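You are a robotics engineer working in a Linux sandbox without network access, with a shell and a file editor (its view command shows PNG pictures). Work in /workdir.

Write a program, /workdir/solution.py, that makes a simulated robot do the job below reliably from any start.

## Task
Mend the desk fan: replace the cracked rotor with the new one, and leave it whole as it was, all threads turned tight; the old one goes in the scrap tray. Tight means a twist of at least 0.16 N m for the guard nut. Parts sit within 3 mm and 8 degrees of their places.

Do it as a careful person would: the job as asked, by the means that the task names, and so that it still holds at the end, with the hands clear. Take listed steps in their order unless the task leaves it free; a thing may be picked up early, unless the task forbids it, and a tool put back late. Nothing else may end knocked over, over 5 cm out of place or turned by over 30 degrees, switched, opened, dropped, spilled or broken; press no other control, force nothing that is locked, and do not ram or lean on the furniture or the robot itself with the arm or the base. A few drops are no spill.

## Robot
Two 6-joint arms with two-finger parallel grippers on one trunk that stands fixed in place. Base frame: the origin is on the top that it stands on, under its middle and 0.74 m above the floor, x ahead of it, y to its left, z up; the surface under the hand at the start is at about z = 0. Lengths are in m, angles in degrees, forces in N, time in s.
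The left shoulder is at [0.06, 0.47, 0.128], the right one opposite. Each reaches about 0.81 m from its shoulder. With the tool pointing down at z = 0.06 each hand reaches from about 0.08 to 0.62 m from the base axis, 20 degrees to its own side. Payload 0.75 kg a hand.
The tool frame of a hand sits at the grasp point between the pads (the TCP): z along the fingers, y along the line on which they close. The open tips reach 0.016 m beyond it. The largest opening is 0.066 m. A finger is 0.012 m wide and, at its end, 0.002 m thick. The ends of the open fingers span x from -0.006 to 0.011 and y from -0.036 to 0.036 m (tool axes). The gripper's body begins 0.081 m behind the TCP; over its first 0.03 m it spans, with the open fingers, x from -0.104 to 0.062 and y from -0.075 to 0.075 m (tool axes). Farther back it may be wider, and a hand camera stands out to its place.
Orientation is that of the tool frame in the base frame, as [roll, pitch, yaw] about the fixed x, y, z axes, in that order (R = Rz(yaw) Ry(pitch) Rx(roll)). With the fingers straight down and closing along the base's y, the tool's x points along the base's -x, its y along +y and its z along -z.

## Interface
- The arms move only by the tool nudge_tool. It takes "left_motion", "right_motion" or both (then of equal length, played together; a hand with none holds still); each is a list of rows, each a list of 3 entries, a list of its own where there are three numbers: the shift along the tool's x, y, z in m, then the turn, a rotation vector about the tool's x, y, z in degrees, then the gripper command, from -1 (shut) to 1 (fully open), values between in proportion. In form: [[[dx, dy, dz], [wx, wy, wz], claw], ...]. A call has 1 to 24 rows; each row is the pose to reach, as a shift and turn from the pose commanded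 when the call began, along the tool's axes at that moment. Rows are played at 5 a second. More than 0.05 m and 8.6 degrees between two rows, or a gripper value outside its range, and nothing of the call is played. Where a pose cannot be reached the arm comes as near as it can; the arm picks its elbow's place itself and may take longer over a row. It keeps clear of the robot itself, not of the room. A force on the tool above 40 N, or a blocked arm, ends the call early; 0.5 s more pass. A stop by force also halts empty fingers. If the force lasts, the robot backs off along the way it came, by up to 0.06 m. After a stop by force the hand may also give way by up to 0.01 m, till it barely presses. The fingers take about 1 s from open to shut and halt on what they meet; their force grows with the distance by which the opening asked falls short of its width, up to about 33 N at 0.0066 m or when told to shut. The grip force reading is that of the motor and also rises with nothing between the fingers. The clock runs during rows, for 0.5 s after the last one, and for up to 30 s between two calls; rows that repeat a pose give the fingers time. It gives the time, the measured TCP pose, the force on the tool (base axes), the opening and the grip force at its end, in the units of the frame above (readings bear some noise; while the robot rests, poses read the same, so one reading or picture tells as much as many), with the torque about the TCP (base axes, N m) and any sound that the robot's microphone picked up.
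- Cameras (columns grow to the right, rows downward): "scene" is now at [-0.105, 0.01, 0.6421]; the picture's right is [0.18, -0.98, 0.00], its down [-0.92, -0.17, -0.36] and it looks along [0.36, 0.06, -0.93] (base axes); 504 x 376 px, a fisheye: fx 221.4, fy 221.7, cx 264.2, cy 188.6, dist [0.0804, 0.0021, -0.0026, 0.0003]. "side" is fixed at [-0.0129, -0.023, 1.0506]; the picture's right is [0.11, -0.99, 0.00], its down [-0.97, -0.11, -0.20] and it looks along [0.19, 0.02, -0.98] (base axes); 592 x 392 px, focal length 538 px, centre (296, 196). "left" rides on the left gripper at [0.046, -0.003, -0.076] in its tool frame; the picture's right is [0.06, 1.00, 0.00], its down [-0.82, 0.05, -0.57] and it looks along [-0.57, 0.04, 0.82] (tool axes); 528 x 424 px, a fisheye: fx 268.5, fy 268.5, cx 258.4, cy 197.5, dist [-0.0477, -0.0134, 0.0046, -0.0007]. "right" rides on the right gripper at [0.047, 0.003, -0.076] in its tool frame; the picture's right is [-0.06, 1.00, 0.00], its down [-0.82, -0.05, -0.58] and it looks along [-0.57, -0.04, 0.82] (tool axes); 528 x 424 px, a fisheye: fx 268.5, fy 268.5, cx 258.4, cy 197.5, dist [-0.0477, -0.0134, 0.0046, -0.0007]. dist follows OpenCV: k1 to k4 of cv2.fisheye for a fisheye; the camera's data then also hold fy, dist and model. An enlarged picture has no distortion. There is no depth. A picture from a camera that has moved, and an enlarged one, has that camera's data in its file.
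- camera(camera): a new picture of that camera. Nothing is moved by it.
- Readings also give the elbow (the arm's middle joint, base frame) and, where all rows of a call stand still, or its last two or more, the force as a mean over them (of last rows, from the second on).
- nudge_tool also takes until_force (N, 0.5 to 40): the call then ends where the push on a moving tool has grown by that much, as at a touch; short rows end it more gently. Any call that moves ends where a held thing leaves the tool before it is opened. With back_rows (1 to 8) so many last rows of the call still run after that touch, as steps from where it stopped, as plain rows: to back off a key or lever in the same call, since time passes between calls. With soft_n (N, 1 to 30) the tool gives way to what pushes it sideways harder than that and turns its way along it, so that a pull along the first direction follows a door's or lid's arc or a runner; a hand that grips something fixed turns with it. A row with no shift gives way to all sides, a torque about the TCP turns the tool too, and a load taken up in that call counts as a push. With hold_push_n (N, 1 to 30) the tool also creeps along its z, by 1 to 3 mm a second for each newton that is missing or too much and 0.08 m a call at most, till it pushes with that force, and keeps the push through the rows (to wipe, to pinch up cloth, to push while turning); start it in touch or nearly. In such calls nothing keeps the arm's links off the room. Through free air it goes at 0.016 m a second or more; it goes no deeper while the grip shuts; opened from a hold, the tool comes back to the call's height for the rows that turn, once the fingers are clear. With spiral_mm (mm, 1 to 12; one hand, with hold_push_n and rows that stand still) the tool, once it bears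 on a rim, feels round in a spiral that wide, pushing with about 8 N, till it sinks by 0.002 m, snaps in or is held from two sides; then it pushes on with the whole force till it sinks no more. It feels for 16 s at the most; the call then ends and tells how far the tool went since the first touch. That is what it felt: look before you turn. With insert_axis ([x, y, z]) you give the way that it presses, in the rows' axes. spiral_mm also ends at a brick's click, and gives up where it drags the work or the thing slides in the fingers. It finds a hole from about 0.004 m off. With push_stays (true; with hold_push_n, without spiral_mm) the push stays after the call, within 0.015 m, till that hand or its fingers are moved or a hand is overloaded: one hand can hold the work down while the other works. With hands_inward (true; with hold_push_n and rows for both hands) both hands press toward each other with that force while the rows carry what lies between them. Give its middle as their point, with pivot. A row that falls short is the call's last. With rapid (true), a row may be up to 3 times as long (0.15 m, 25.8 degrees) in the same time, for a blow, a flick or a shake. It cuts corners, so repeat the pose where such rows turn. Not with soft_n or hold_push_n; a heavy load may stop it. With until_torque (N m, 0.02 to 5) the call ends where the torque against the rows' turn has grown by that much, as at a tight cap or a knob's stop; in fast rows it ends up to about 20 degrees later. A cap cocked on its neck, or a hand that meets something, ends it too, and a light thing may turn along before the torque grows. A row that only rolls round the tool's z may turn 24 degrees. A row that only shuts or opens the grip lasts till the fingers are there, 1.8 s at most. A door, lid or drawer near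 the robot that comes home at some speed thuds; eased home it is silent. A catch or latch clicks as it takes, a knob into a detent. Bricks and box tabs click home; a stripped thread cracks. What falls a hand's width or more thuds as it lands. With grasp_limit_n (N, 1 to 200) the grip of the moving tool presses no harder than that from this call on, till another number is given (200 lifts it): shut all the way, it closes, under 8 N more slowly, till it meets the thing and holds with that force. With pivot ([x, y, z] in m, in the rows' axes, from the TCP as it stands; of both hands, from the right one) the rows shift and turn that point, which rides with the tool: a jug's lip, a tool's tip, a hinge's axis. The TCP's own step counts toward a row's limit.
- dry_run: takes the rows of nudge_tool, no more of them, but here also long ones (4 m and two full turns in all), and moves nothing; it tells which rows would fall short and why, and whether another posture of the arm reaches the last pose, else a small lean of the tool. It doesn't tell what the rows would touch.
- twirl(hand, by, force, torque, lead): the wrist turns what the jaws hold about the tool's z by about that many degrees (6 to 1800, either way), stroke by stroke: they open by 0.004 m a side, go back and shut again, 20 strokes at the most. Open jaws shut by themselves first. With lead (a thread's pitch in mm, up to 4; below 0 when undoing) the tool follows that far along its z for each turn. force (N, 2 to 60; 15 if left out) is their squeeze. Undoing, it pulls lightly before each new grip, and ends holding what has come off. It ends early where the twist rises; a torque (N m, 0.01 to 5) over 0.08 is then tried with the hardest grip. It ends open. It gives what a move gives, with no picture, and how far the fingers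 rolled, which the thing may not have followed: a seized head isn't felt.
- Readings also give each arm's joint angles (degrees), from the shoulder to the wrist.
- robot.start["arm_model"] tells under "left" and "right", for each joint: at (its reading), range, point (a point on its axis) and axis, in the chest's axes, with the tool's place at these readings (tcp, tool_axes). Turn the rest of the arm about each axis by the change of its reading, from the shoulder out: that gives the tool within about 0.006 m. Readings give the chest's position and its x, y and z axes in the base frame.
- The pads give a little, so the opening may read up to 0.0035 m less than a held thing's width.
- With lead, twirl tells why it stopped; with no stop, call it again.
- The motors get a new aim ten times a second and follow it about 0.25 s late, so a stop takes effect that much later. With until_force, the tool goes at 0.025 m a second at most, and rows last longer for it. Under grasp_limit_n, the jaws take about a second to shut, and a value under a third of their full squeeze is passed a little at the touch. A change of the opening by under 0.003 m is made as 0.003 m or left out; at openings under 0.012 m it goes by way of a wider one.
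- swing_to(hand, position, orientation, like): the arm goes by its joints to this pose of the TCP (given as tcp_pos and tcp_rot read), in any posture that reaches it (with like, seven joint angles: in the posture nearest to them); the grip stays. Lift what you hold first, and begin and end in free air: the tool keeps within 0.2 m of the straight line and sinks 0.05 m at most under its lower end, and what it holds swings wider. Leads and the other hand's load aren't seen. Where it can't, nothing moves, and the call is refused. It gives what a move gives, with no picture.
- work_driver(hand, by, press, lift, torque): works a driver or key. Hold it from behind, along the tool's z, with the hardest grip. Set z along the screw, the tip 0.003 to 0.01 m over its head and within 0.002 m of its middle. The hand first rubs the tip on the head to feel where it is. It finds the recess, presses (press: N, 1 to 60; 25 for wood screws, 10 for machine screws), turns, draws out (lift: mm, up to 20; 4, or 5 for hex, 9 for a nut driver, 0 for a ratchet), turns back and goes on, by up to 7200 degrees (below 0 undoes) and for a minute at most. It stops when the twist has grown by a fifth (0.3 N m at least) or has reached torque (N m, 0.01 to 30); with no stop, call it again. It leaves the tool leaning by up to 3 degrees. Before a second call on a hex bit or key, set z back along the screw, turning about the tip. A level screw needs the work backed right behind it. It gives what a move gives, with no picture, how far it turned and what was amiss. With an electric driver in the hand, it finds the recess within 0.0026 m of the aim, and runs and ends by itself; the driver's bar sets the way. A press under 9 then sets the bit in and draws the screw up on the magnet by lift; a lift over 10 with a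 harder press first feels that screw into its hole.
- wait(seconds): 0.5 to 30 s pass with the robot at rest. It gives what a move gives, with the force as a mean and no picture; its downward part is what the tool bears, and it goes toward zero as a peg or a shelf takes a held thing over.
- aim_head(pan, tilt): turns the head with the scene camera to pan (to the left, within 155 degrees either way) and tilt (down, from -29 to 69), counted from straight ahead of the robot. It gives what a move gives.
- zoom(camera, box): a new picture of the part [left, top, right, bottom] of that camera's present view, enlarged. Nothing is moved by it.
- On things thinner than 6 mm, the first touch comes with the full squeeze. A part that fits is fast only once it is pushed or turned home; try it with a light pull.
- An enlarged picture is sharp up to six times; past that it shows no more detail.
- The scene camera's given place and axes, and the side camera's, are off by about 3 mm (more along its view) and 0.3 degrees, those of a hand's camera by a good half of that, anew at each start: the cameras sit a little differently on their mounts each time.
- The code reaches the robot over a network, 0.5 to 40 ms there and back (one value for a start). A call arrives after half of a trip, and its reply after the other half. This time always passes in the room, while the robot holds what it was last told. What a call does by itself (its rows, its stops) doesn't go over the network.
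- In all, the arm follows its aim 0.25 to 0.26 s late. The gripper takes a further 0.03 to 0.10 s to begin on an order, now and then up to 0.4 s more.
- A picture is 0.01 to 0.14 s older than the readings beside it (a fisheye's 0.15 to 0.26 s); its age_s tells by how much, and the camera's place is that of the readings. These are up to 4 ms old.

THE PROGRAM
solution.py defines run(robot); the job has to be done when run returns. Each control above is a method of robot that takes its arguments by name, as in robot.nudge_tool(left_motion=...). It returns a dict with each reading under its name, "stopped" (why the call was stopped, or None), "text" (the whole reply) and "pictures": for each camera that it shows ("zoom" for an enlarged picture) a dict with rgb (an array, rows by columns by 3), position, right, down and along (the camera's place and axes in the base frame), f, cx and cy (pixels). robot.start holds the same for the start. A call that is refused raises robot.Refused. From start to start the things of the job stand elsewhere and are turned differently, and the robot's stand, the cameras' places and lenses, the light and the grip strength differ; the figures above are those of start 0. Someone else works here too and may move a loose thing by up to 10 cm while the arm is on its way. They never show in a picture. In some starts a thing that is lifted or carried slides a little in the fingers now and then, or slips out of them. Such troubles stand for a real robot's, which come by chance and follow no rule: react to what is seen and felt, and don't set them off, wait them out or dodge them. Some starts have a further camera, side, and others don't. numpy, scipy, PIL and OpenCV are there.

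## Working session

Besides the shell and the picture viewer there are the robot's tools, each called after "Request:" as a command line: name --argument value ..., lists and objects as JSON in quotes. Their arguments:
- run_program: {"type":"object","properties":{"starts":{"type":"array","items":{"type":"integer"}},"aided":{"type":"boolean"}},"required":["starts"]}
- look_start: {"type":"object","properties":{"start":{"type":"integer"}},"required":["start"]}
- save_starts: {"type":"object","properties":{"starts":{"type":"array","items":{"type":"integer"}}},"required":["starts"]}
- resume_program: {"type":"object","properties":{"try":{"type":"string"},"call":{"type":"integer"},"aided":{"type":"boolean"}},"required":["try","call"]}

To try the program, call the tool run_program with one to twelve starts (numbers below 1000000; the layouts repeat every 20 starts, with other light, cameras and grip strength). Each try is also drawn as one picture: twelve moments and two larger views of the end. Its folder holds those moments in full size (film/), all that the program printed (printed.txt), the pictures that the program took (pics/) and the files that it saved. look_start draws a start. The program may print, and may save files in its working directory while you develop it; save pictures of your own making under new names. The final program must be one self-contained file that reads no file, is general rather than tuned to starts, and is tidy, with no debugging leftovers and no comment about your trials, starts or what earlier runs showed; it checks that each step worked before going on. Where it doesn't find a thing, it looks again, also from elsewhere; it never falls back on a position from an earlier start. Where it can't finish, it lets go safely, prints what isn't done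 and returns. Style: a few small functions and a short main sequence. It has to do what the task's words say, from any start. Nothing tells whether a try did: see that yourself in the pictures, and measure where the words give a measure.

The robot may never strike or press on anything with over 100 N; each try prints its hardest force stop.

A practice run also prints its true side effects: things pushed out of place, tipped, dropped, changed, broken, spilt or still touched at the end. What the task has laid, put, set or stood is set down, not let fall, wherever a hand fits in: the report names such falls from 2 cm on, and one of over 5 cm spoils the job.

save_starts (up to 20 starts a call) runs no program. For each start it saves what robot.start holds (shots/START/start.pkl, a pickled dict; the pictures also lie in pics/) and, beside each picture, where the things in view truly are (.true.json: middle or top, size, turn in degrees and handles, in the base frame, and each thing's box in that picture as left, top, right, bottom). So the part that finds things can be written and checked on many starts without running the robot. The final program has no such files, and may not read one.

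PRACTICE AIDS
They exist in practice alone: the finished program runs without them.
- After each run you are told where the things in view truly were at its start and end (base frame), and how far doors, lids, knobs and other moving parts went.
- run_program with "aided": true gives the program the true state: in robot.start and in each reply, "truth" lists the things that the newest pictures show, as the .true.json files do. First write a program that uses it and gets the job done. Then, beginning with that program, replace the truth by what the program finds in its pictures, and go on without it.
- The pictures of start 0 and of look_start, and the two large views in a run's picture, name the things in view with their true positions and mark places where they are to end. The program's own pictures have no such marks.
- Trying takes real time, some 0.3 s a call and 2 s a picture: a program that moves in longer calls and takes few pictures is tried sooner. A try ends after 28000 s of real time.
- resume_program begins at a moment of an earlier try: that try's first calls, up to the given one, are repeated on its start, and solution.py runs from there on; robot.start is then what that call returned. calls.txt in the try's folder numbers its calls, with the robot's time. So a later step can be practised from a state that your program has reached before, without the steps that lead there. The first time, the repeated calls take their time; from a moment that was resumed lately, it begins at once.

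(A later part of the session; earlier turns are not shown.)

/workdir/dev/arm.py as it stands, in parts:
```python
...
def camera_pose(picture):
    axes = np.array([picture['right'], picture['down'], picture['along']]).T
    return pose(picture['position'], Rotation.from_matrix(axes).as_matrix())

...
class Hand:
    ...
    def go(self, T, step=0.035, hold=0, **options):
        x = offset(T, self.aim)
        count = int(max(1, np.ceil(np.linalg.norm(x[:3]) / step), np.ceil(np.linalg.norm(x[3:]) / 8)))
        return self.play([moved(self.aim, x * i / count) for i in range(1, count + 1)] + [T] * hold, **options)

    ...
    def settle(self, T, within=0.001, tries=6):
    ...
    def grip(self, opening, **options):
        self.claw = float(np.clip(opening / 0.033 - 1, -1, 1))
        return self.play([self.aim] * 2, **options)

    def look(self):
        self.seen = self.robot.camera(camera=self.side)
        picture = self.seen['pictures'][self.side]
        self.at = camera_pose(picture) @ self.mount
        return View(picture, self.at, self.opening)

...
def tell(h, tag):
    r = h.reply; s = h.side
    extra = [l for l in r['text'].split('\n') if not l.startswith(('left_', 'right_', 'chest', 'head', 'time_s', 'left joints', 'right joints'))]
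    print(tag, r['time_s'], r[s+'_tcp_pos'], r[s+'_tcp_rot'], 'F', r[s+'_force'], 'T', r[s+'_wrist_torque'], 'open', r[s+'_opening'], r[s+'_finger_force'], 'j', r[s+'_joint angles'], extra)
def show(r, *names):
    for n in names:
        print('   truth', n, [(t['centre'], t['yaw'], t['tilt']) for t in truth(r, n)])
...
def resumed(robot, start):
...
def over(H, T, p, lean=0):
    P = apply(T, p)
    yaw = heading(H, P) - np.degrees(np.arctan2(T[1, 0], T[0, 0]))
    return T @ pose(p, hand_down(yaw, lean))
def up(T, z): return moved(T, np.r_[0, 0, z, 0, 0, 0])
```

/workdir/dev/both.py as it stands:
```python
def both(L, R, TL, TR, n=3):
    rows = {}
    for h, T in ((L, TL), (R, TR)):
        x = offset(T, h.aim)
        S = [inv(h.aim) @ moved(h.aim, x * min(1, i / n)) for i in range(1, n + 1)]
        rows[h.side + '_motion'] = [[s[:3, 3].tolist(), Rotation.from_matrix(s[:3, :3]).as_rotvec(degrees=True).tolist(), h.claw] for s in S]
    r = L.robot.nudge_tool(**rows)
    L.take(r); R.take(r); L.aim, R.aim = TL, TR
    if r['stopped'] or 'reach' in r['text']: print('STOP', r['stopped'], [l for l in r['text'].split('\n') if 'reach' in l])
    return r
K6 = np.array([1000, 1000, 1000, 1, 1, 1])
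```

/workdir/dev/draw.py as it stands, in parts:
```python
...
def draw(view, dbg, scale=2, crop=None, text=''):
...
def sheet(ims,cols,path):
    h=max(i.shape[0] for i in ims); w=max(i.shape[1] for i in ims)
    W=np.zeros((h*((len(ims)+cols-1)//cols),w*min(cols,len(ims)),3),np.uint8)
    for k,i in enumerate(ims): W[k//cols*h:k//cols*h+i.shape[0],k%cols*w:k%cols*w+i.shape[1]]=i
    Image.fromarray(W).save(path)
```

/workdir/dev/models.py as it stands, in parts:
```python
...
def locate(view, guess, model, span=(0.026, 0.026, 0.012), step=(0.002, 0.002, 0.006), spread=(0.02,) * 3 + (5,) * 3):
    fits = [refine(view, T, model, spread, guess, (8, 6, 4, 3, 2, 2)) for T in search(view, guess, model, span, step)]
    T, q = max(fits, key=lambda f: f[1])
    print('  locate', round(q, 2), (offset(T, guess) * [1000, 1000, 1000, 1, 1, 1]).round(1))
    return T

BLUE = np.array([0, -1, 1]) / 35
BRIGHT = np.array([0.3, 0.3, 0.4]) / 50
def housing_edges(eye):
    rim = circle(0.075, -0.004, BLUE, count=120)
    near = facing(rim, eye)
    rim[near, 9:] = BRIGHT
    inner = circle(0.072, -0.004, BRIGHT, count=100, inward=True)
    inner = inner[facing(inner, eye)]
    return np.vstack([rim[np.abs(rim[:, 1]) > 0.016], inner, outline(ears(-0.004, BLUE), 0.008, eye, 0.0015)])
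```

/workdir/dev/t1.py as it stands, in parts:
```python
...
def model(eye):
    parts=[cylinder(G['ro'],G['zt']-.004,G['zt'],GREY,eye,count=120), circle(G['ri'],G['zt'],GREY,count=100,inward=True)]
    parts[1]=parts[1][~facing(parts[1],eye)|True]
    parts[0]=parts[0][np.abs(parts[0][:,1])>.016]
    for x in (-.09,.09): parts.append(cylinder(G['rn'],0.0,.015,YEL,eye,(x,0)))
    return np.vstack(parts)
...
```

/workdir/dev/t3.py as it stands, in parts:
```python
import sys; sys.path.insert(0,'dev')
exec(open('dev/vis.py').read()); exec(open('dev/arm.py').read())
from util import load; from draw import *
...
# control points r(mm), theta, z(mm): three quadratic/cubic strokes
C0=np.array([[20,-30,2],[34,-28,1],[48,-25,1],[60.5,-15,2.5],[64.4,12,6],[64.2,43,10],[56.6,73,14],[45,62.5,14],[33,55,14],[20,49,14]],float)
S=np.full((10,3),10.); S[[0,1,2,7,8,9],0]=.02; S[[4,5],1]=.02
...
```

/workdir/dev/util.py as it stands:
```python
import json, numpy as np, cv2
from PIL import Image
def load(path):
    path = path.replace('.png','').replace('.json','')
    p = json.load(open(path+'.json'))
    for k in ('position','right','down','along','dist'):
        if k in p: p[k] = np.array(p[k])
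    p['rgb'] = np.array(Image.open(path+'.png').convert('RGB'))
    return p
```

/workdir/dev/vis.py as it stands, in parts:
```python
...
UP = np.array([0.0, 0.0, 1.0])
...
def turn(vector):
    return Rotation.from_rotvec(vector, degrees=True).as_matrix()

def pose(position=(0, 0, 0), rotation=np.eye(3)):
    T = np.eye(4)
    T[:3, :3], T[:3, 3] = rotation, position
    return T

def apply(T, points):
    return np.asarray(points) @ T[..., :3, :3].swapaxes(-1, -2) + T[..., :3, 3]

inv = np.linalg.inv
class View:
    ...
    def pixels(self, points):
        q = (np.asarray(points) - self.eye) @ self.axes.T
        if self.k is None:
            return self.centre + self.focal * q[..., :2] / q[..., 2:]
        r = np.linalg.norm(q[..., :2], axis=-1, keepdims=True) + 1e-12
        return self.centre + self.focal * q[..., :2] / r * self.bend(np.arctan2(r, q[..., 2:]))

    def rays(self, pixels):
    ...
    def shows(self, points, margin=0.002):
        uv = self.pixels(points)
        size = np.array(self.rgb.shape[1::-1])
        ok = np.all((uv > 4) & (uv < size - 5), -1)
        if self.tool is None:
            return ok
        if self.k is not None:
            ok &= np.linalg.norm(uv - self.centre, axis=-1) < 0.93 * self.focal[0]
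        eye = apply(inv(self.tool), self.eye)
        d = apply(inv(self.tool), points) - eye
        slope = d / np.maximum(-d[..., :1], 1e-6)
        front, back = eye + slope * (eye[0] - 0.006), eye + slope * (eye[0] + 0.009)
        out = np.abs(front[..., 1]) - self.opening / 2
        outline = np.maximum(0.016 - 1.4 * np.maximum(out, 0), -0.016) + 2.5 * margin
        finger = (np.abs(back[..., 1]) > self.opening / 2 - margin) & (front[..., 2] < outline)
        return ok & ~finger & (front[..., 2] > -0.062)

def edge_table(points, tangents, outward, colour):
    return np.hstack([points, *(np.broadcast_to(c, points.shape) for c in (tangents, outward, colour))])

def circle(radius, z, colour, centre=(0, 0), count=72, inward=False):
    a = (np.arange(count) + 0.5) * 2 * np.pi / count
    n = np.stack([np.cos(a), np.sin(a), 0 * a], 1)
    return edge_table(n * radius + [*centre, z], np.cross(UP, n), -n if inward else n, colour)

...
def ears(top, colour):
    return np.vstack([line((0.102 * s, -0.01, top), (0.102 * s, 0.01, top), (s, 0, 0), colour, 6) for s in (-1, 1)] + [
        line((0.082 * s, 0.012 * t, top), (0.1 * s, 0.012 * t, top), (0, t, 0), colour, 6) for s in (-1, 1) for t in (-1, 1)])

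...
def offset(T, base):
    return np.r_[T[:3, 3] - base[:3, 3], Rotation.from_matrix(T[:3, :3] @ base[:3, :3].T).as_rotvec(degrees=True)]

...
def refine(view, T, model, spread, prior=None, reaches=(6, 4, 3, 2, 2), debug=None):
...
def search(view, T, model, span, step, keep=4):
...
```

View /tmp/b.png

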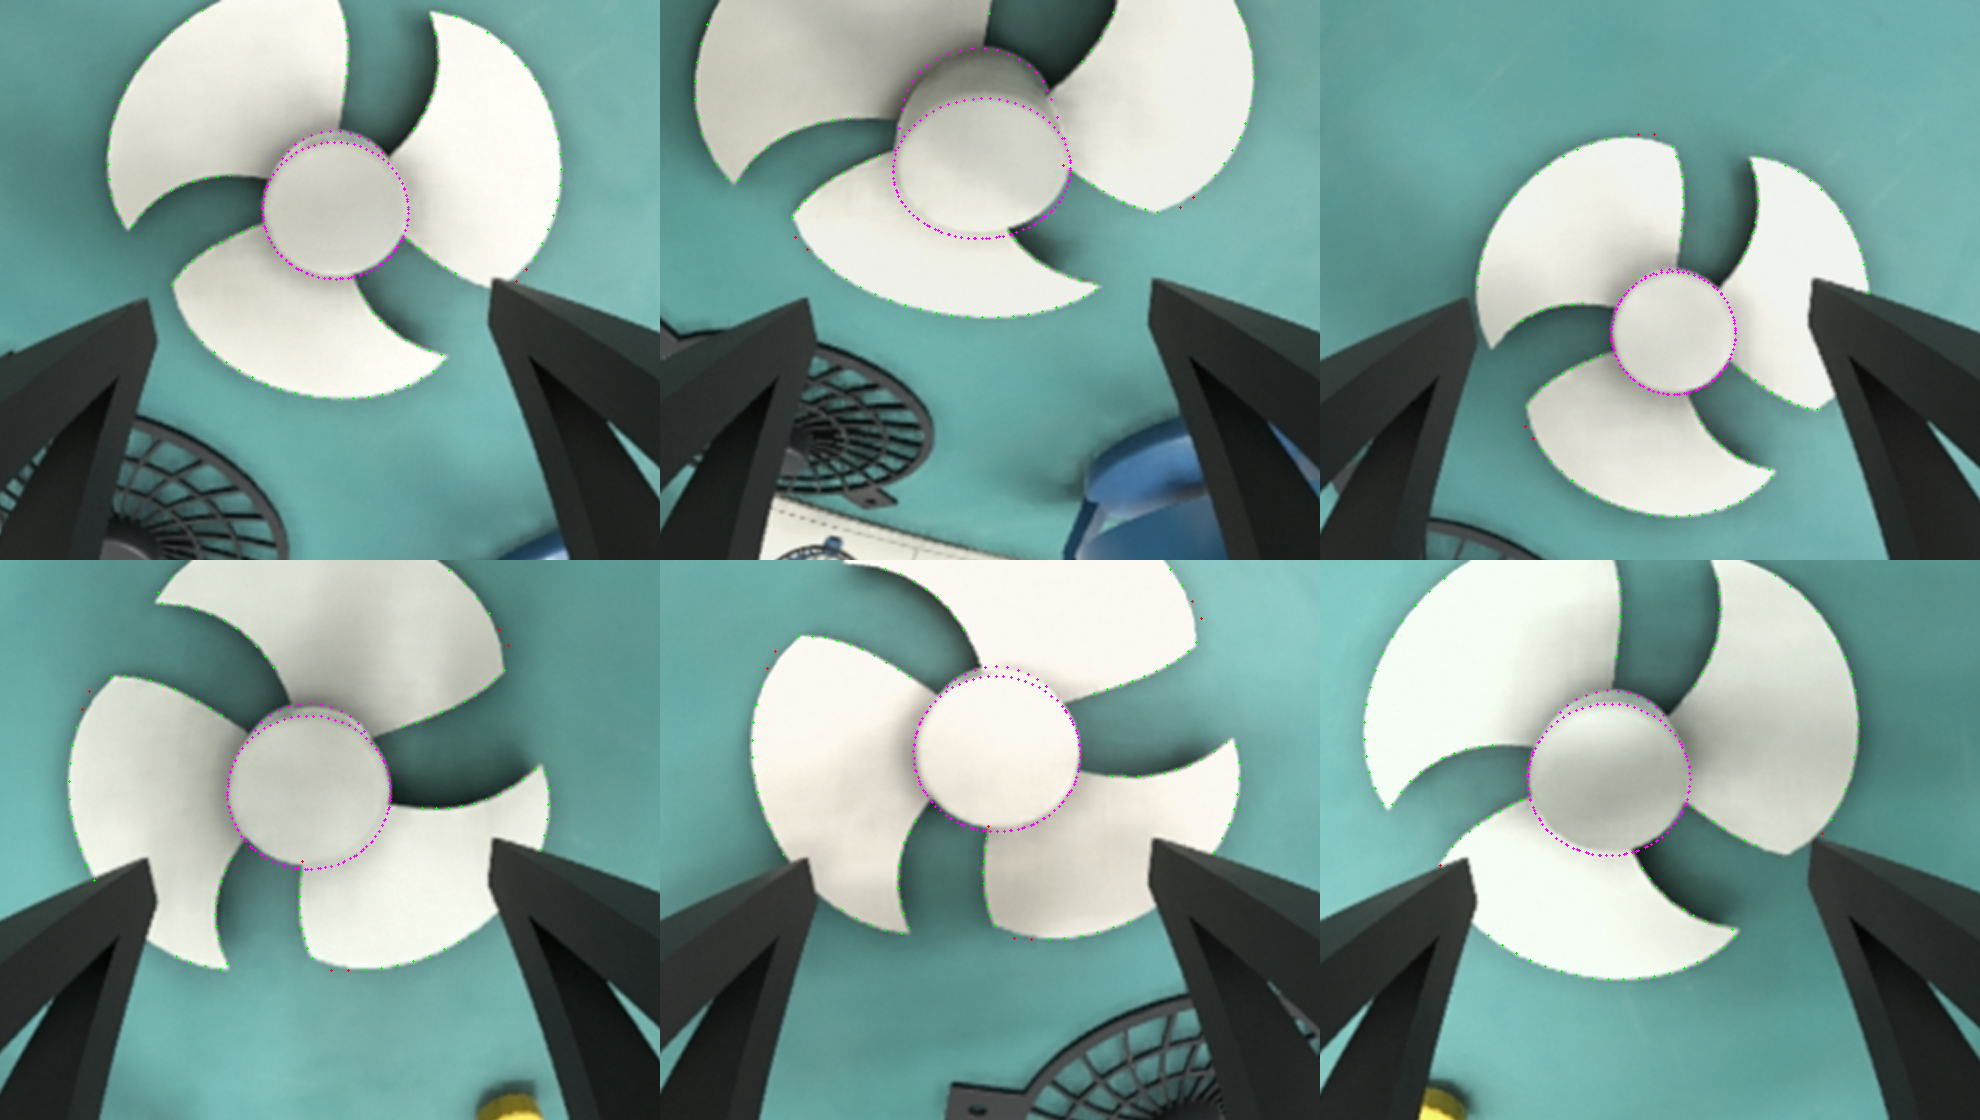

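```bash
cd /workdir; sed -i 's/\[60.5,-15,2.5\]/[58,-23.5,.8]/; s/\[20,-30,2\],\[34,-28,1\],\[48,-25,1\]/[20,-27.6,.6],[34,-28.7,.6],[48,-27,.6]/' dev/t3.py; python3 dev/t3.py | tail -7 | cut -c1-300
cat > dev/lay.py <<'E'
import json,glob,numpy as np
for i in range(20):
    t=json.load(open(glob.glob(f'shots/{i}/pics/*scene.true.json')[0]))['things']
    g=lambda n:[x for x in t if x['name']==n and 'centre' in x]
    f=g('desk fan')[0]; l=g('leaflet')[0]; r=g('new rotor')[0]; tr=g('scrap tray')[0]
    a=np.radians(l['yaw']); n=np.array([-np.sin(a),np.cos(a)]); d=np.array(l['centre'][:2])-f['centre'][:2]
    c=np.array(f['centre'][:2])
    print(i,'fan',f['centre'][:2],f['yaw'],'dL %.2f dR %.2f'%(np.linalg.norm(c-[.06,.47]),np.linalg.norm(c-[.06,-.47])),'leaf',l['centre'][:2],l['yaw'],'n %.3f side %.3f'%(d@n,d@[np.cos(a),np.sin(a)]),'rotor',r['centre'][:2],'d %.2f sh %.2f'%(np.linalg.norm(c-r['centre'][:2]),np.linalg.norm(np.array([.06,-.47])-r['centre'][:2])),'tray',tr['centre'][:2],tr['yaw'],'d %.2f'%np.linalg.norm(c-tr['centre'][:2]))
E
python3 dev/lay.py
```

```text
[[20.0, -27.6, 0.6], [34.0, -28.7, 0.6], [48.0, -27.0, 0.7], [61.5, -21.4, 0.9], [64.4, 12.0, 6.0], [64.3, 43.0, 10.1], [57.3, 73.3, 13.8], [45.0, 62.5, 13.3], [33.0, 54.4, 13.3], [20.0, 48.2, 13.0]]
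0.98 [ 0.2486 -0.2411  0.2603  0.5952  0.5977  0.9459] [0.1037 0.1008 0.2512 0.3424 0.4248 0.1335]
0.95 [ 2.8291 -2.7167  1.2142 -0.5559 -0.7233  0.3945] [0.146  0.1296 0.2094 0.2384 0.3225 0.1857]
0.96 [-2.8032  2.0663 -0.4854  1.5602  1.6823  0.801 ] [0.1101 0.1098 0.3182 0.4825 0.5349 0.1449]
0.93 [-0.5992  0.2268  0.06    0.6705  0.4724  0.8966] [0.1083 0.1348 0.324  0.3821 0.3916 0.129 ]
0.93 [ 0.3153 -1.4481  1.0912  1.0327  0.5924  0.8995] [0.1439 0.094  0.3385 0.3562 0.4181 0.1233]
0.98 [-1.8754 -0.1143  0.2995  0.9053  0.3085  0.8874] [0.1075 0.092  0.2271 0.3613 0.3225 0.1285]
0 fan [0.182, -0.021] -96.0 dL 0.51 dR 0.47 leaf [0.475, 0.102] -76.0 n 0.314 side -0.048 rotor [0.123, -0.294] d 0.28 sh 0.19 tray [0.172, 0.269] -82.0 d 0.29
1 fan [0.292, 0.001] -127.0 dL 0.52 dR 0.53 leaf [0.596, 0.017] -92.0 n 0.303 side -0.027 rotor [0.252, -0.238] d 0.24 sh 0.30 tray [0.26, 0.326] -105.0 d 0.33
2 fan [0.278, -0.084] -112.0 dL 0.60 dR 0.44 leaf [0.529, -0.003] -91.0 n 0.250 side -0.085 rotor [0.443, -0.346] d 0.31 sh 0.40 tray [0.21, 0.25] -99.0 d 0.34
3 fan [0.201, -0.033] -74.0 dL 0.52 dR 0.46 leaf [0.51, 0.028] -97.0 n 0.299 side -0.098 rotor [0.147, -0.27] d 0.24 sh 0.22 tray [0.199, 0.239] -123.0 d 0.27
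4 fan [0.343, -0.041] -76.0 dL 0.58 dR 0.51 leaf [0.587, -0.12] -93.0 n 0.248 side 0.066 rotor [0.203, -0.321] d 0.31 sh 0.21 tray [0.194, 0.219] -109.0 d 0.30
5 fan [0.368, -0.021] -95.0 dL 0.58 dR 0.54 leaf [0.606, -0.013] -94.0 n 0.237 side -0.025 rotor [0.352, -0.235] d 0.21 sh 0.37 tray [0.219, 0.24] -83.0 d 0.30
6 fan [0.274, -0.044] -140.0 dL 0.56 dR 0.48 leaf [0.553, 0.049] -87.0 n 0.283 side -0.078 rotor [0.306, -0.29] d 0.25 sh 0.30 tray [0.237, 0.246] -123.0 d 0.29
7 fan [0.301, -0.021] -90.0 dL 0.55 dR 0.51 leaf [0.511, -0.151] -88.0 n 0.205 side 0.137 rotor [0.3, -0.237] d 0.22 sh 0.33 tray [0.286, 0.254] -111.0 d 0.28
8 fan [0.206, 0.027] -97.0 dL 0.47 dR 0.52 leaf [0.524, -0.015] -96.0 n 0.321 side 0.009 rotor [0.168, -0.251] d 0.28 sh 0.24 tray [0.265, 0.325] -94.0 d 0.30
9 fan [0.308, -0.007] -62.0 dL 0.54 dR 0.53 leaf [0.586, 0.089] -96.0 n 0.266 side -0.125 rotor [0.284, -0.256] d 0.25 sh 0.31 tray [0.227, 0.279] -98.0 d 0.30
10 fan [0.324, 0.072] -89.0 dL 0.48 dR 0.60 leaf [0.554, 0.089] -87.0 n 0.231 side -0.005 rotor [0.262, -0.215] d 0.29 sh 0.33 tray [0.272, 0.305] -85.0 d 0.24
11 fan [0.236, -0.013] -46.0 dL 0.51 dR 0.49 leaf [0.535, 0.104] -97.0 n 0.283 side -0.153 rotor [0.419, -0.299] d 0.34 sh 0.40 tray [0.163, 0.232] -88.0 d 0.26
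12 fan [0.282, -0.047] -74.0 dL 0.56 dR 0.48 leaf [0.52, 0.004] -91.0 n 0.237 side -0.055 rotor [0.276, -0.275] d 0.23 sh 0.29 tray [0.193, 0.225] -80.0 d 0.29
13 fan [0.315, -0.054] -105.0 dL 0.58 dR 0.49 leaf [0.562, -0.047] -90.0 n 0.247 side -0.007 rotor [0.146, -0.257] d 0.26 sh 0.23 tray [0.29, 0.213] -99.0 d 0.27
14 fan [0.367, 0.022] -110.0 dL 0.54 dR 0.58 leaf [0.622, 0.042] -90.0 n 0.255 side -0.020 rotor [0.346, -0.275] d 0.30 sh 0.35 tray [0.347, 0.262] -91.0 d 0.24
15 fan [0.303, -0.092] -102.0 dL 0.61 dR 0.45 leaf [0.572, -0.091] -82.0 n 0.267 side 0.036 rotor [0.198, -0.312] d 0.24 sh 0.21 tray [0.211, 0.193] -122.0 d 0.30
16 fan [0.345, 0.054] -59.0 dL 0.50 dR 0.60 leaf [0.614, 0.083] -87.0 n 0.270 side -0.015 rotor [0.367, -0.19] d 0.24 sh 0.42 tray [0.32, 0.318] -80.0 d 0.27
17 fan [0.318, -0.048] -87.0 dL 0.58 dR 0.49 leaf [0.563, -0.071] -88.0 n 0.244 side 0.032 rotor [0.217, -0.305] d 0.28 sh 0.23 tray [0.162, 0.221] -120.0 d 0.31
18 fan [0.28, -0.03] -104.0 dL 0.55 dR 0.49 leaf [0.546, -0.013] -87.0 n 0.267 side -0.003 rotor [0.323, -0.251] d 0.23 sh 0.34 tray [0.148, 0.232] -117.0 d 0.29
19 fan [0.203, -0.065] -51.0 dL 0.55 dR 0.43 leaf [0.6, -0.002] -90.0 n 0.397 side -0.063 rotor [0.396, -0.297] d 0.30 sh 0.38 tray [0.279, 0.252] -107.0 d 0.33
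```

```bash
cd /workdir; cat >> dev/models.py <<'E'

PALE = np.array([1, 0, 0]) / 70
BLADE = np.array([(20, -27.6, 0.6), (34, -28.7, 0.6), (48, -27, 0.7), (61.5, -21.4, 0.9), (64.4, 12, 6),
                  (64.3, 43, 10.1), (57.3, 73.3, 13.8), (45, 62.5, 13.3), (33, 54.4, 13.3), (20, 48.2, 13)])
def blade_edges():
    parts = []
    for knots, t in ((BLADE[:4], np.linspace(0.2, 0.85, 9)), (BLADE[3:7], np.linspace(0.15, 0.97, 22)), (BLADE[6:], np.linspace(0.05, 0.75, 9))):
        r, a, z = np.polynomial.polynomial.polyval([t, t + 0.001], np.polyfit(np.linspace(0, 1, 4), knots, 3)[::-1])
        for b in np.radians([a, a + 120, a + 240]):
            p, q = np.stack([r * np.cos(b), r * np.sin(b), z], -1) / 1000
            d = (q - p) / np.linalg.norm(q - p, axis=1, keepdims=True)
            parts.append(edge_table(p, d, np.cross(d, UP), PALE))
    return np.vstack(parts)
BLADES = blade_edges()
def rotor_edges(eye):
    return BLADES
E
cat > dev/off.py <<'E'
import sys; sys.path.insert(0,'dev')
for f in ('vis','arm','models','both'): exec(open(f'dev/{f}.py').read())
from util import load; from draw import *
import pickle, glob, re
def view(f, opening=.066):
    f=glob.glob(f)[0]; st=int(re.search(r'start(\d+)',f).group(1)); side='left' if 'left' in f else 'right'
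    class Rb: start=pickle.load(open(f'shots/{st}/start.pkl','rb'))
    p=load(f); return View(p,camera_pose(p)@Hand(Rb,side).mount,opening)
E
cat > dev/t4.py <<'E'
exec(open('dev/off.py').read())
ims=[]
for f,op,c,yaw in (('013*/pics/235_left',.05,(.295,0),-115),('013*/pics/243_left',.05,(.295,0),-115),('013*/pics/251_left',.033,(.295,0),-115),('016*/pics/243_left',.05,(.296,-.008),-125),('016*/pics/251_left',.033,(.296,-.008),-125),('015*/pics/229_left',.066,(.295,0),-115)):
    v=view('runs/'+f+'.png',op)
    F=locate(v,pose([*c,.099],turn([0,0,yaw])),housing_edges)
    d={}; F,q=refine(v,F,housing_edges,(.02,)*3+(5,)*3,None,(2,2),d)
    fits=[refine(v,F@pose([0,0,-.035],turn([0,0,a])),rotor_edges,(.003,)*3+(2,2,10),None,(8,6,4,3,2)) for a in range(0,120,10)]
    T,q2=max(fits,key=lambda f:f[1]); e={}; T,q2=refine(v,T,rotor_edges,(.01,)*3+(5,5,10),None,(2,2),e)
    X=inv(F)@T; print(round(q,2),round(q2,2),(offset(X,np.eye(4))*K6).round(2),'eye',apply(inv(F),v.eye),(d['sd']*K6).round(2))
    ims.append(draw(v,{k:np.concatenate([d[k],e[k]]) for k in ('uv','n','shift','miss','strength')},2)[:600,100:1000])
sheet(ims,2,'/tmp/b.png')
E
python3 dev/t4.py
```

```text
  locate 0.78 [-6.  -3.6  0.2 -1.7  1.7  3.1]
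0.78 0.83 [ -0.11   0.41 -34.39  -0.36  -0.88 -10.77] eye [-0.0461 -0.0534  0.1086] [0.35 0.38 0.22 0.44 0.39 0.4 ]
  locate 0.77 [-3.7 -2.6  0.8 -2.1  2.3 -0.3]
0.76 0.82 [ -0.11  -0.35 -33.99  -0.09   0.07  -7.08] eye [-0.0396 -0.0598  0.0798] [0.27 0.28 0.22 0.31 0.32 0.45]
  locate 0.8 [-2.3 -2.1  0.8 -2.1  2.2  0. ]
0.8 0.77 [ -0.06  -0.25 -33.84  -0.14  -0.21  -7.31] eye [-0.0419 -0.0561  0.0534] [0.24 0.2  0.14 0.28 0.3  4.99]
  locate 0.74 [-2.3 -5.6  2.5 -1.4  2.1  3.2]
0.74 0.87 [ -0.17  -0.13 -34.38   0.26  -0.38  -9.83] eye [-0.0645 -0.0375  0.0804] [0.26 0.25 0.23 0.29 0.3  0.34]
  locate 0.64 [ 7.9 -0.6  7.3  1.   3.  -1.2]
0.66 0.43 [  5.28  -2.41 -37.03   1.34  -1.34   2.09] eye [-0.0542 -0.0458  0.0467] [1.21 0.87 0.16 0.29 0.78 1.14]
  locate 0.81 [ -6.3 -15.3  -3.7  -1.8   2.1   1.3]
0.81 0.89 [  0.02  -0.08 -34.6    0.57  -0.35 -11.06] eye [-0.0496 -0.0545  0.1223] [0.27 0.2  0.29 0.35 0.37 0.23]
```

View /tmp/b.png

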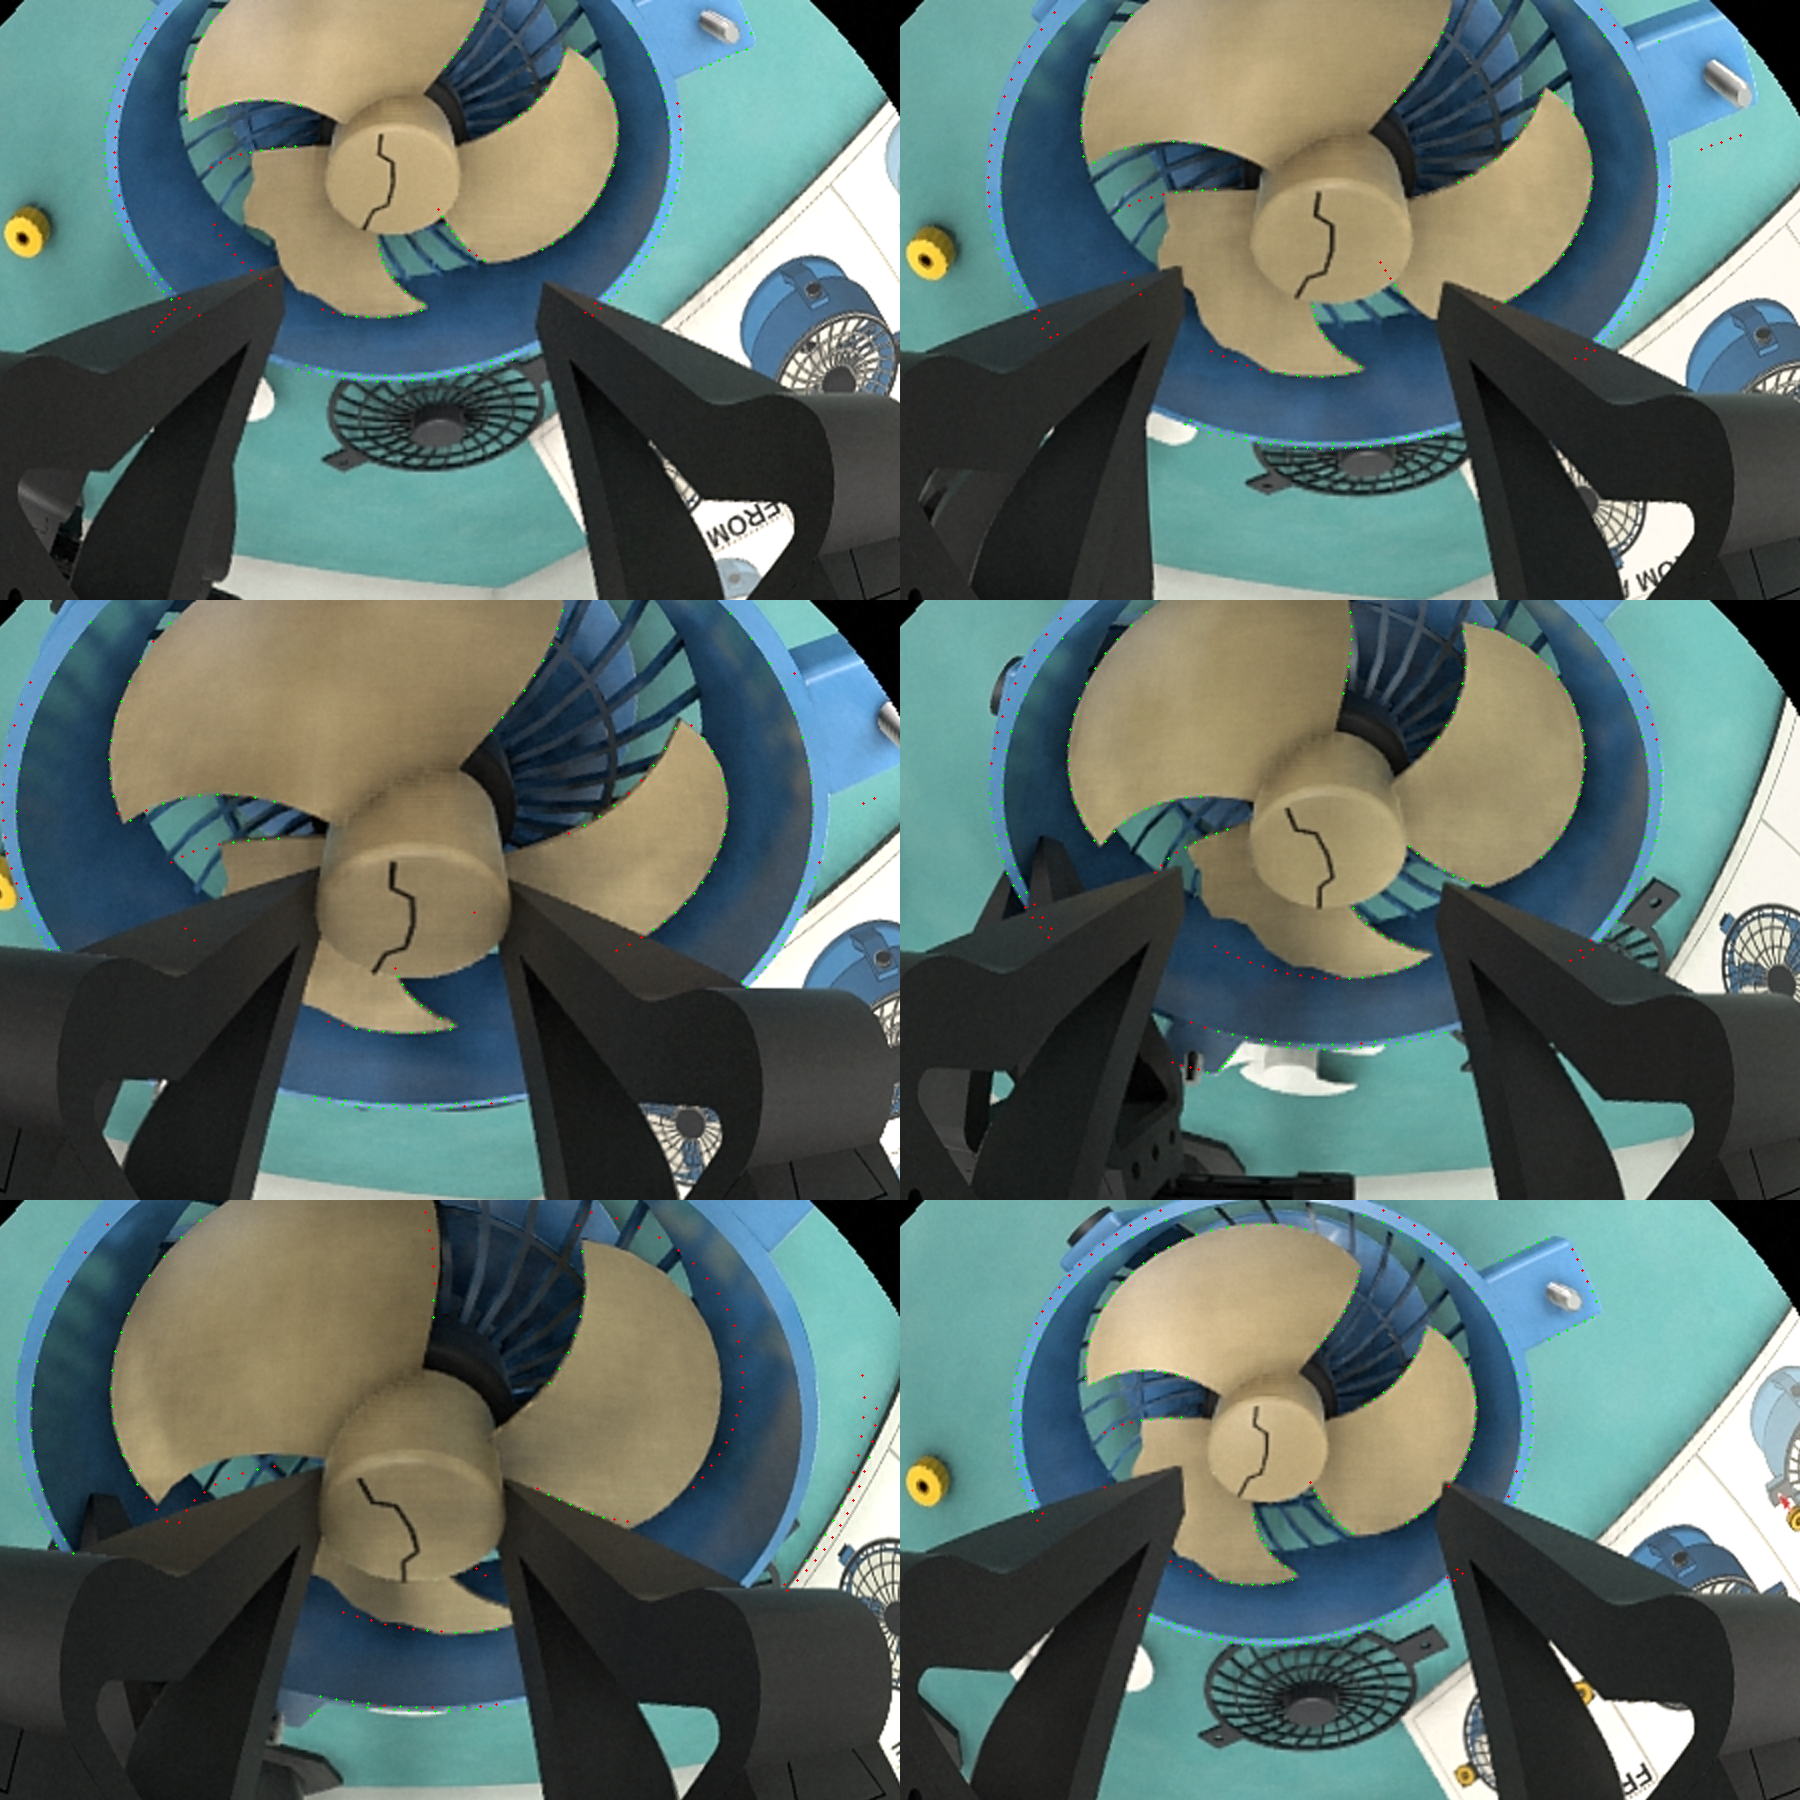

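```bash
cd /workdir; python3 - <<'E'
s=open('dev/vis.py').read()
s=s.replace("outline = np.maximum(0.016 - 1.4 * np.maximum(out, 0), -0.016) + 2.5 * margin","outline = np.maximum(0.016 - 0.9 * np.maximum(out, 0), -0.012) + 2.5 * margin")
open('dev/vis.py','w').write(s)
E
cat > dev/t5.py <<'E'
exec(open('dev/off.py').read())
ims=[]
for f,op in (('013*/pics/235_left',.05),('013*/pics/251_left',.033),('015*/pics/229_left',.066),('013*/pics/231_right',.024),('016*/pics/234_right',.004),('021*/pics/313_right',.066)):
    v=view('runs/'+f+'.png',op)
    uv=np.stack(np.meshgrid(np.arange(528),np.arange(424)),-1).astype(float)
    ok=v.shows(v.eye+v.rays(uv)*.2)
    im=np.clip(v.rgb,0,255).astype(np.uint8); im[~ok]=im[~ok]*.6+[100,0,0]; ims.append(im)
sheet(ims,3,'/tmp/b.png')
for f,op,c,yaw in (('013*/pics/235_left',.05,(.295,0),-115),('013*/pics/243_left',.05,(.295,0),-115),('016*/pics/243_left',.05,(.296,-.008),-125),('015*/pics/229_left',.066,(.295,0),-115),('020*/pics/296_right',.066,(.307,-.012),-125),('020*/pics/299_right',.066,(.307,-.012),-125)):
    v=view('runs/'+f+'.png',op)
    F=locate(v,pose([*c,.099],turn([0,0,yaw])),housing_edges)
    d={}; F,q=refine(v,F,housing_edges,(.02,)*3+(5,)*3,None,(3,3),d)
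    e=d['edges']; r=np.hypot(e[:,0],e[:,1]); mm=np.linalg.norm(v.pixels(apply(F,e[:,:3]+e[:,6:9]*.001))-d['uv'],axis=1)
    for nm,m in (('outer',abs(r-.075)<1e-4),('inner',abs(r-.072)<1e-4),('end',abs(e[:,6])*(r>.078)>.9),('side',abs(e[:,7])*(r>.078)>.9)):
        m=m&(d['strength']>.25)
        if m.sum(): print('    ',nm,m.sum(),np.median((d['miss']/mm)[m]).round(2),np.median(d['strength'][m]).round(2),end='')
    print()
E
python3 dev/t5.py
```

```text
  locate 0.82 [-6.  -3.6  0.2 -1.7  1.7  3.1]
     outer 63 0.25 0.92     inner 60 0.55 1.45     end 2 0.7 1.04     side 6 0.01 0.97
  locate 0.8 [-3.7 -2.6  0.8 -2.1  2.3 -0.3]
     outer 58 0.36 0.88     inner 56 0.35 1.51     side 1 0.0 0.54
  locate 0.78 [-2.3 -5.6  2.5 -1.4  2.1  3.2]
     outer 55 0.27 0.78     inner 54 0.28 1.31     end 1 0.56 0.43     side 6 0.02 0.48
  locate 0.82 [ -6.3 -15.3  -3.7  -1.8   2.1   1.3]
     outer 73 0.43 0.87     inner 73 0.42 1.31     end 6 0.75 1.02     side 12 -0.06 0.82
  locate 0.7 [-2.4  4.4 -0.9 -0.1  0.6  3.6]
     outer 73 0.75 0.67     inner 76 0.21 1.12     end 5 0.86 0.76     side 12 0.02 0.71
  locate 0.79 [-2.1  3.1 -7.7  0.3  1.2  3.7]
     outer 58 0.39 0.66     inner 60 0.32 1.37     side 3 0.05 0.74
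```

View /tmp/b.png

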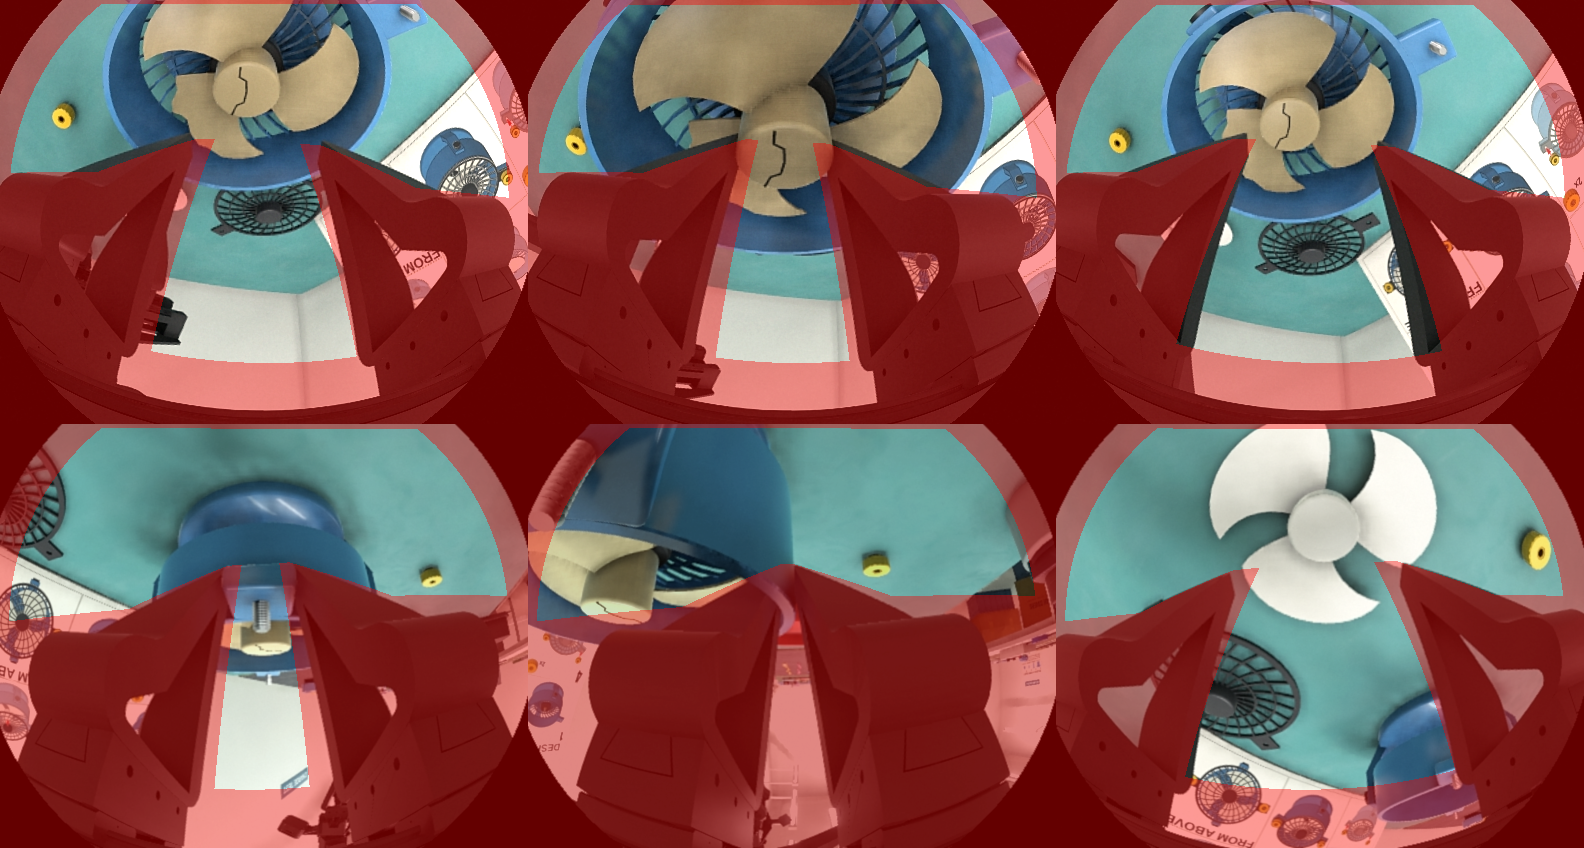

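```bash
cd /workdir; python3 - <<'E'
s=open('dev/vis.py').read()
s=s.replace("outline = np.maximum(0.016 - 0.9 * np.maximum(out, 0), -0.012) + 2.5 * margin","outline = np.maximum(0.024 - 0.8 * np.maximum(out, 0), -0.005)")
s=s.replace("(0.102 * s, -0.01, top), (0.102 * s, 0.01, top)","(0.1025 * s, -0.01, top), (0.1025 * s, 0.01, top)")
open('dev/vis.py','w').write(s)
s=open('dev/models.py').read()
s=s.replace("rim = circle(0.075, -0.004, BLUE","rim = circle(0.0753, -0.004, BLUE").replace("circle(0.072, -0.004, BRIGHT","circle(0.0716, -0.004, BRIGHT")
s+='''
def behind(model, plate, radius):
    """The model without the edges that a disc at that pose (in the model's frame) hides."""
    def edges(eye):
        e = model(eye)
        a, b = apply(inv(plate), eye), apply(inv(plate), e[:, :3])
        cross = a + (b - a) * a[2] / (a[2] - b[:, 2:])
        return e[(np.linalg.norm(cross, axis=1) > radius) | (b[:, 2] > 0.004)]
    return edges
def track(view, guess, model, span=0.006, yaws=(0,), spread=(0.01,) * 3 + (4,) * 3, tag='', debug=None):
    step = 0.011 * np.linalg.norm(guess[:3, 3] - view.eye)
    starts = [T for a in yaws for T in search(view, guess @ pose(rotation=turn([0, 0, a])), model, (span, span, min(span, .012)), (step, step, min(span, .012) / 2), 3 if len(yaws) == 1 else 1)]
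    fits = [refine(view, T, model, spread, pose(guess[:3, 3], T[:3, :3]), (8, 6, 4, 3, 2, 2)) for T in starts]
    T, q = max(fits, key=lambda f: f[1])
    d = {} if debug is None else debug
    refine(view, T, model, spread, T, (2,), d)
    print('  track', tag, round(q, 2), len(d.get('uv', [])), (offset(T, guess) * K6).round(1), (d.get('sd', 0) * K6).round(1))
    return T
'''
open('dev/models.py','w').write(s)
E
cat > dev/t5.py <<'E'
exec(open('dev/off.py').read())
v=view('runs/020*/pics/299_right.png')
F=track(v,pose([.307,-.012,.099],turn([0,0,-125])),housing_edges,.02)
z=View(load('runs/020_start1/pics/300_zoom.png'))
for nm,uv in (('tip',(1668,883)),('collar',(1693,746))):
    d=z.rays((np.array(uv)-[1503,501])/.95); o=apply(inv(F),z.eye); d=F[:3,:3].T@d
    t=-(o[:2]@d[:2])/(d[:2]@d[:2]); print(nm,o+t*d)
E
python3 dev/t5.py
cat > dev/e1.py <<'E'
def level(H, T, p, lean=0):
    return over(H, T, p, lean)
def run(robot):
    L, R = resumed(robot, 1)
    R.go(up(R.aim, .12), hold=1)
    fan = pose([.307, -.012, .099], turn([0, 0, -125]))
    R.go(over(R, fan, [0, 0, .06]), hold=1)
    fan = track(R.look(), fan, housing_edges, .026, tag='fan')
    new = pose([.252, -.238, 0])
    R.go(over(R, new, [0, 0, .16])); R.go(over(R, new, [0, 0, .09]), hold=1)
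    new = track(R.look(), new, rotor_edges, .026, range(0, 120, 10), tag='rotor')
    R.grip(.05)
    R.settle(over(R, new, [0, 0, .05]))
    new = track(R.look(), new, rotor_edges, tag='rotor')
    R.settle(over(R, new, [0, 0, .017 + .016]))
    R.grip(0); tell(R, 'rotor')
    R.go(up(R.aim, .03), hold=1)
    held = inv(new) @ R.at
    v = R.look(); held = inv(R.at) @ track(v, R.at @ inv(over(R, new, [0, 0, .033])) @ new, rotor_edges, tag='held'); print(held)
    def seat(z):
        T = over(R, fan, [0, 0, 0]) @ held
        yaw = Rotation.from_matrix((inv(fan) @ T)[:3, :3]).as_rotvec(degrees=True)[2]
        return fan @ pose([0, 0, z], turn([0, 0, yaw])) @ inv(held)
    R.go(up(R.aim, .10)); R.go(seat(.035)); R.go(seat(.01))
    for z in (.004, -.012, -.012, -.012):
        R.settle(seat(z), .0005)
        v = R.look()
        part = track(v, R.at @ held, rotor_edges, .003, tag='held'); held = inv(R.at) @ part
        fan = track(v, fan, behind(housing_edges, inv(fan) @ part @ pose([0, 0, .008]), .066), tag='fan')
        print('rel', (offset(inv(fan) @ part, np.eye(4)) * K6).round(1)); show(R.seen, 'new rotor', 'desk fan')
E
cat dev/vis.py dev/arm.py dev/models.py dev/both.py dev/e1.py > solution.py
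```

```text
  track  0.94 124 [-2.5  2.6 -7.7  0.6  1.1  0. ] [0.2 0.2 0.1 0.2 0.2 4. ]
tip [-0.     -0.0001 -0.0162]
collar [-0.     -0.0001 -0.0308]
```

Request:
resume_program --try "020_start1" --call 263 --aided true

```text
start 1: the program ran to its end; ended at 411 s after 51 calls; force stops 0; side effects: df rotor is still touched; picture: runs/022_start1/film.png
truly, at the start (base frame, m): desk fan middle [0.292, 0.001, 0.053], turned -127.0 degrees; fan guard middle [0.292, 0.001, 0.104], turned -127.0 degrees; new rotor middle [0.252, -0.238, 0.014], turned -105.0 degrees; guard nut middle [0.346, 0.073, 0.106], turned -127.0 degrees; guard nut middle [0.237, -0.07, 0.106], turned -127.0 degrees; cracked rotor middle [0.289, 0.001, 0.078], turned -127.0 degrees; scrap tray top [0.26, 0.326, 0.004], turned -105.0 degrees; scrap tray middle [0.26, 0.326, 0.015], turned -105.0 degrees; leaflet middle [0.596, 0.017, 0.133], turned -92.0 degrees
truly, at the end (base frame, m): desk fan middle [0.308, -0.006, 0.053], turned -109.0 degrees; fan guard middle [0.424, -0.198, 0.009], turned -115.0 degrees; new rotor middle [0.307, -0.01, 0.094], turned -93.0 degrees; guard nut middle [0.144, 0.127, 0.008], turned -133.0 degrees; guard nut middle [0.145, -0.129, 0.008], turned -135.0 degrees; cracked rotor middle [0.251, 0.312, 0.018], turned -63.0 degrees; scrap tray top [0.26, 0.326, 0.004], turned -105.0 degrees; scrap tray middle [0.26, 0.326, 0.015], turned -105.0 degrees; leaflet middle [0.598, 0.017, 0.133], turned -92.0 degrees
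  track fan 0.83 179 [-2.4  9.2 -0.5  0.3  1.1  0. ] [0.3 0.2 0.2 0.4 0.4 4. ]
  track rotor 1.0 115 [-1.2  4.9 -0.4  0.7  0.4 10.6] [0.1 0.1 0.3 0.4 0.5 0.2]
  track rotor 1.0 101 [ 0.9 -0.8  0.9 -0.   0.  -0.1] [0.1 0.1 0.2 0.3 0.4 0.1]
rotor 381.5 [0.2508, -0.2366, 0.0324] [179.5, -0.7, -129.2] F [0.4, -0.8, 0.6] T [-0.16, 0.24, -0.02] open 0.0324 33.2 j [50.3, 2.8, 0.0, 127.1, 0.7, 50.8, -1.0] []
  track held 1.0 88 [ 1.6  2.6  1.4  0.9 -0.5 -1.3] [0.1 0.1 0.2 0.2 0.3 0.1]
[[-0.7471 -0.6645  0.0178 -0.0029]
 [-0.6646  0.7472 -0.0025  0.0004]
 [-0.0117 -0.0137 -0.9998  0.0315]
 [ 0.      0.      0.      1.    ]]
  track held 1.0 88 [-0.   0.  -0.  -0.  -0.1  0. ] [0.1 0.1 0.2 0.2 0.3 0.1]
  track fan 0.77 74 [ 1.1  0.  -0.5 -0.9  0.7  0. ] [0.7 0.6 0.7 1.6 1.5 4. ]
rel [  0.5  -0.2   4.1   1.1  -0.3 145.9]
   truth new rotor [([0.306, -0.008, 0.116], -92.0, 1)]
   truth desk fan [([0.308, -0.006, 0.053], -109.0, 0)]
  track held 1.0 88 [ 0.  -0.   0.2  0.   0.1 -0. ] [0.1 0.1 0.2 0.2 0.4 0.1]
  track fan 0.81 120 [-0.1 -1.1  0.4  1.3 -0.7 -0. ] [0.4 0.4 0.1 0.4 0.4 4. ]
rel [  1.1   1.2 -20.1  -3.3  -1.7 145.4]
   truth new rotor [([0.307, -0.009, 0.091], -93.0, 3)]
   truth desk fan [([0.308, -0.006, 0.053], -109.0, 0)]
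  track held 1.0 88 [ 0.   0.  -0.   0.1 -0.1  0. ] [0.1 0.1 0.2 0.2 0.3 0.1]
  track fan 0.81 122 [ 0.   0.4 -0.  -0.1 -0.2 -0. ] [0.4 0.3 0.2 0.4 0.5 4. ]
rel [  0.5   0.7 -12.3  -0.8  -0.2 145.5]
   truth new rotor [([0.306, -0.009, 0.099], -93.0, 1)]
   truth desk fan [([0.308, -0.006, 0.053], -109.0, 0)]
  track held 0.99 88 [ 0.  0. -0. -0.  0. -0.] [0.1 0.1 0.2 0.2 0.4 0.2]
  track fan 0.81 121 [-0.2 -0.3  0.1 -0.   0.   0. ] [0.4 0.3 0.2 0.4 0.4 4. ]
rel [  1.3   2.2 -17.   -0.9  -1.  145.4]
   truth new rotor [([0.307, -0.01, 0.094], -93.0, 1)]
   truth desk fan [([0.308, -0.006, 0.053], -109.0, 0)]
```

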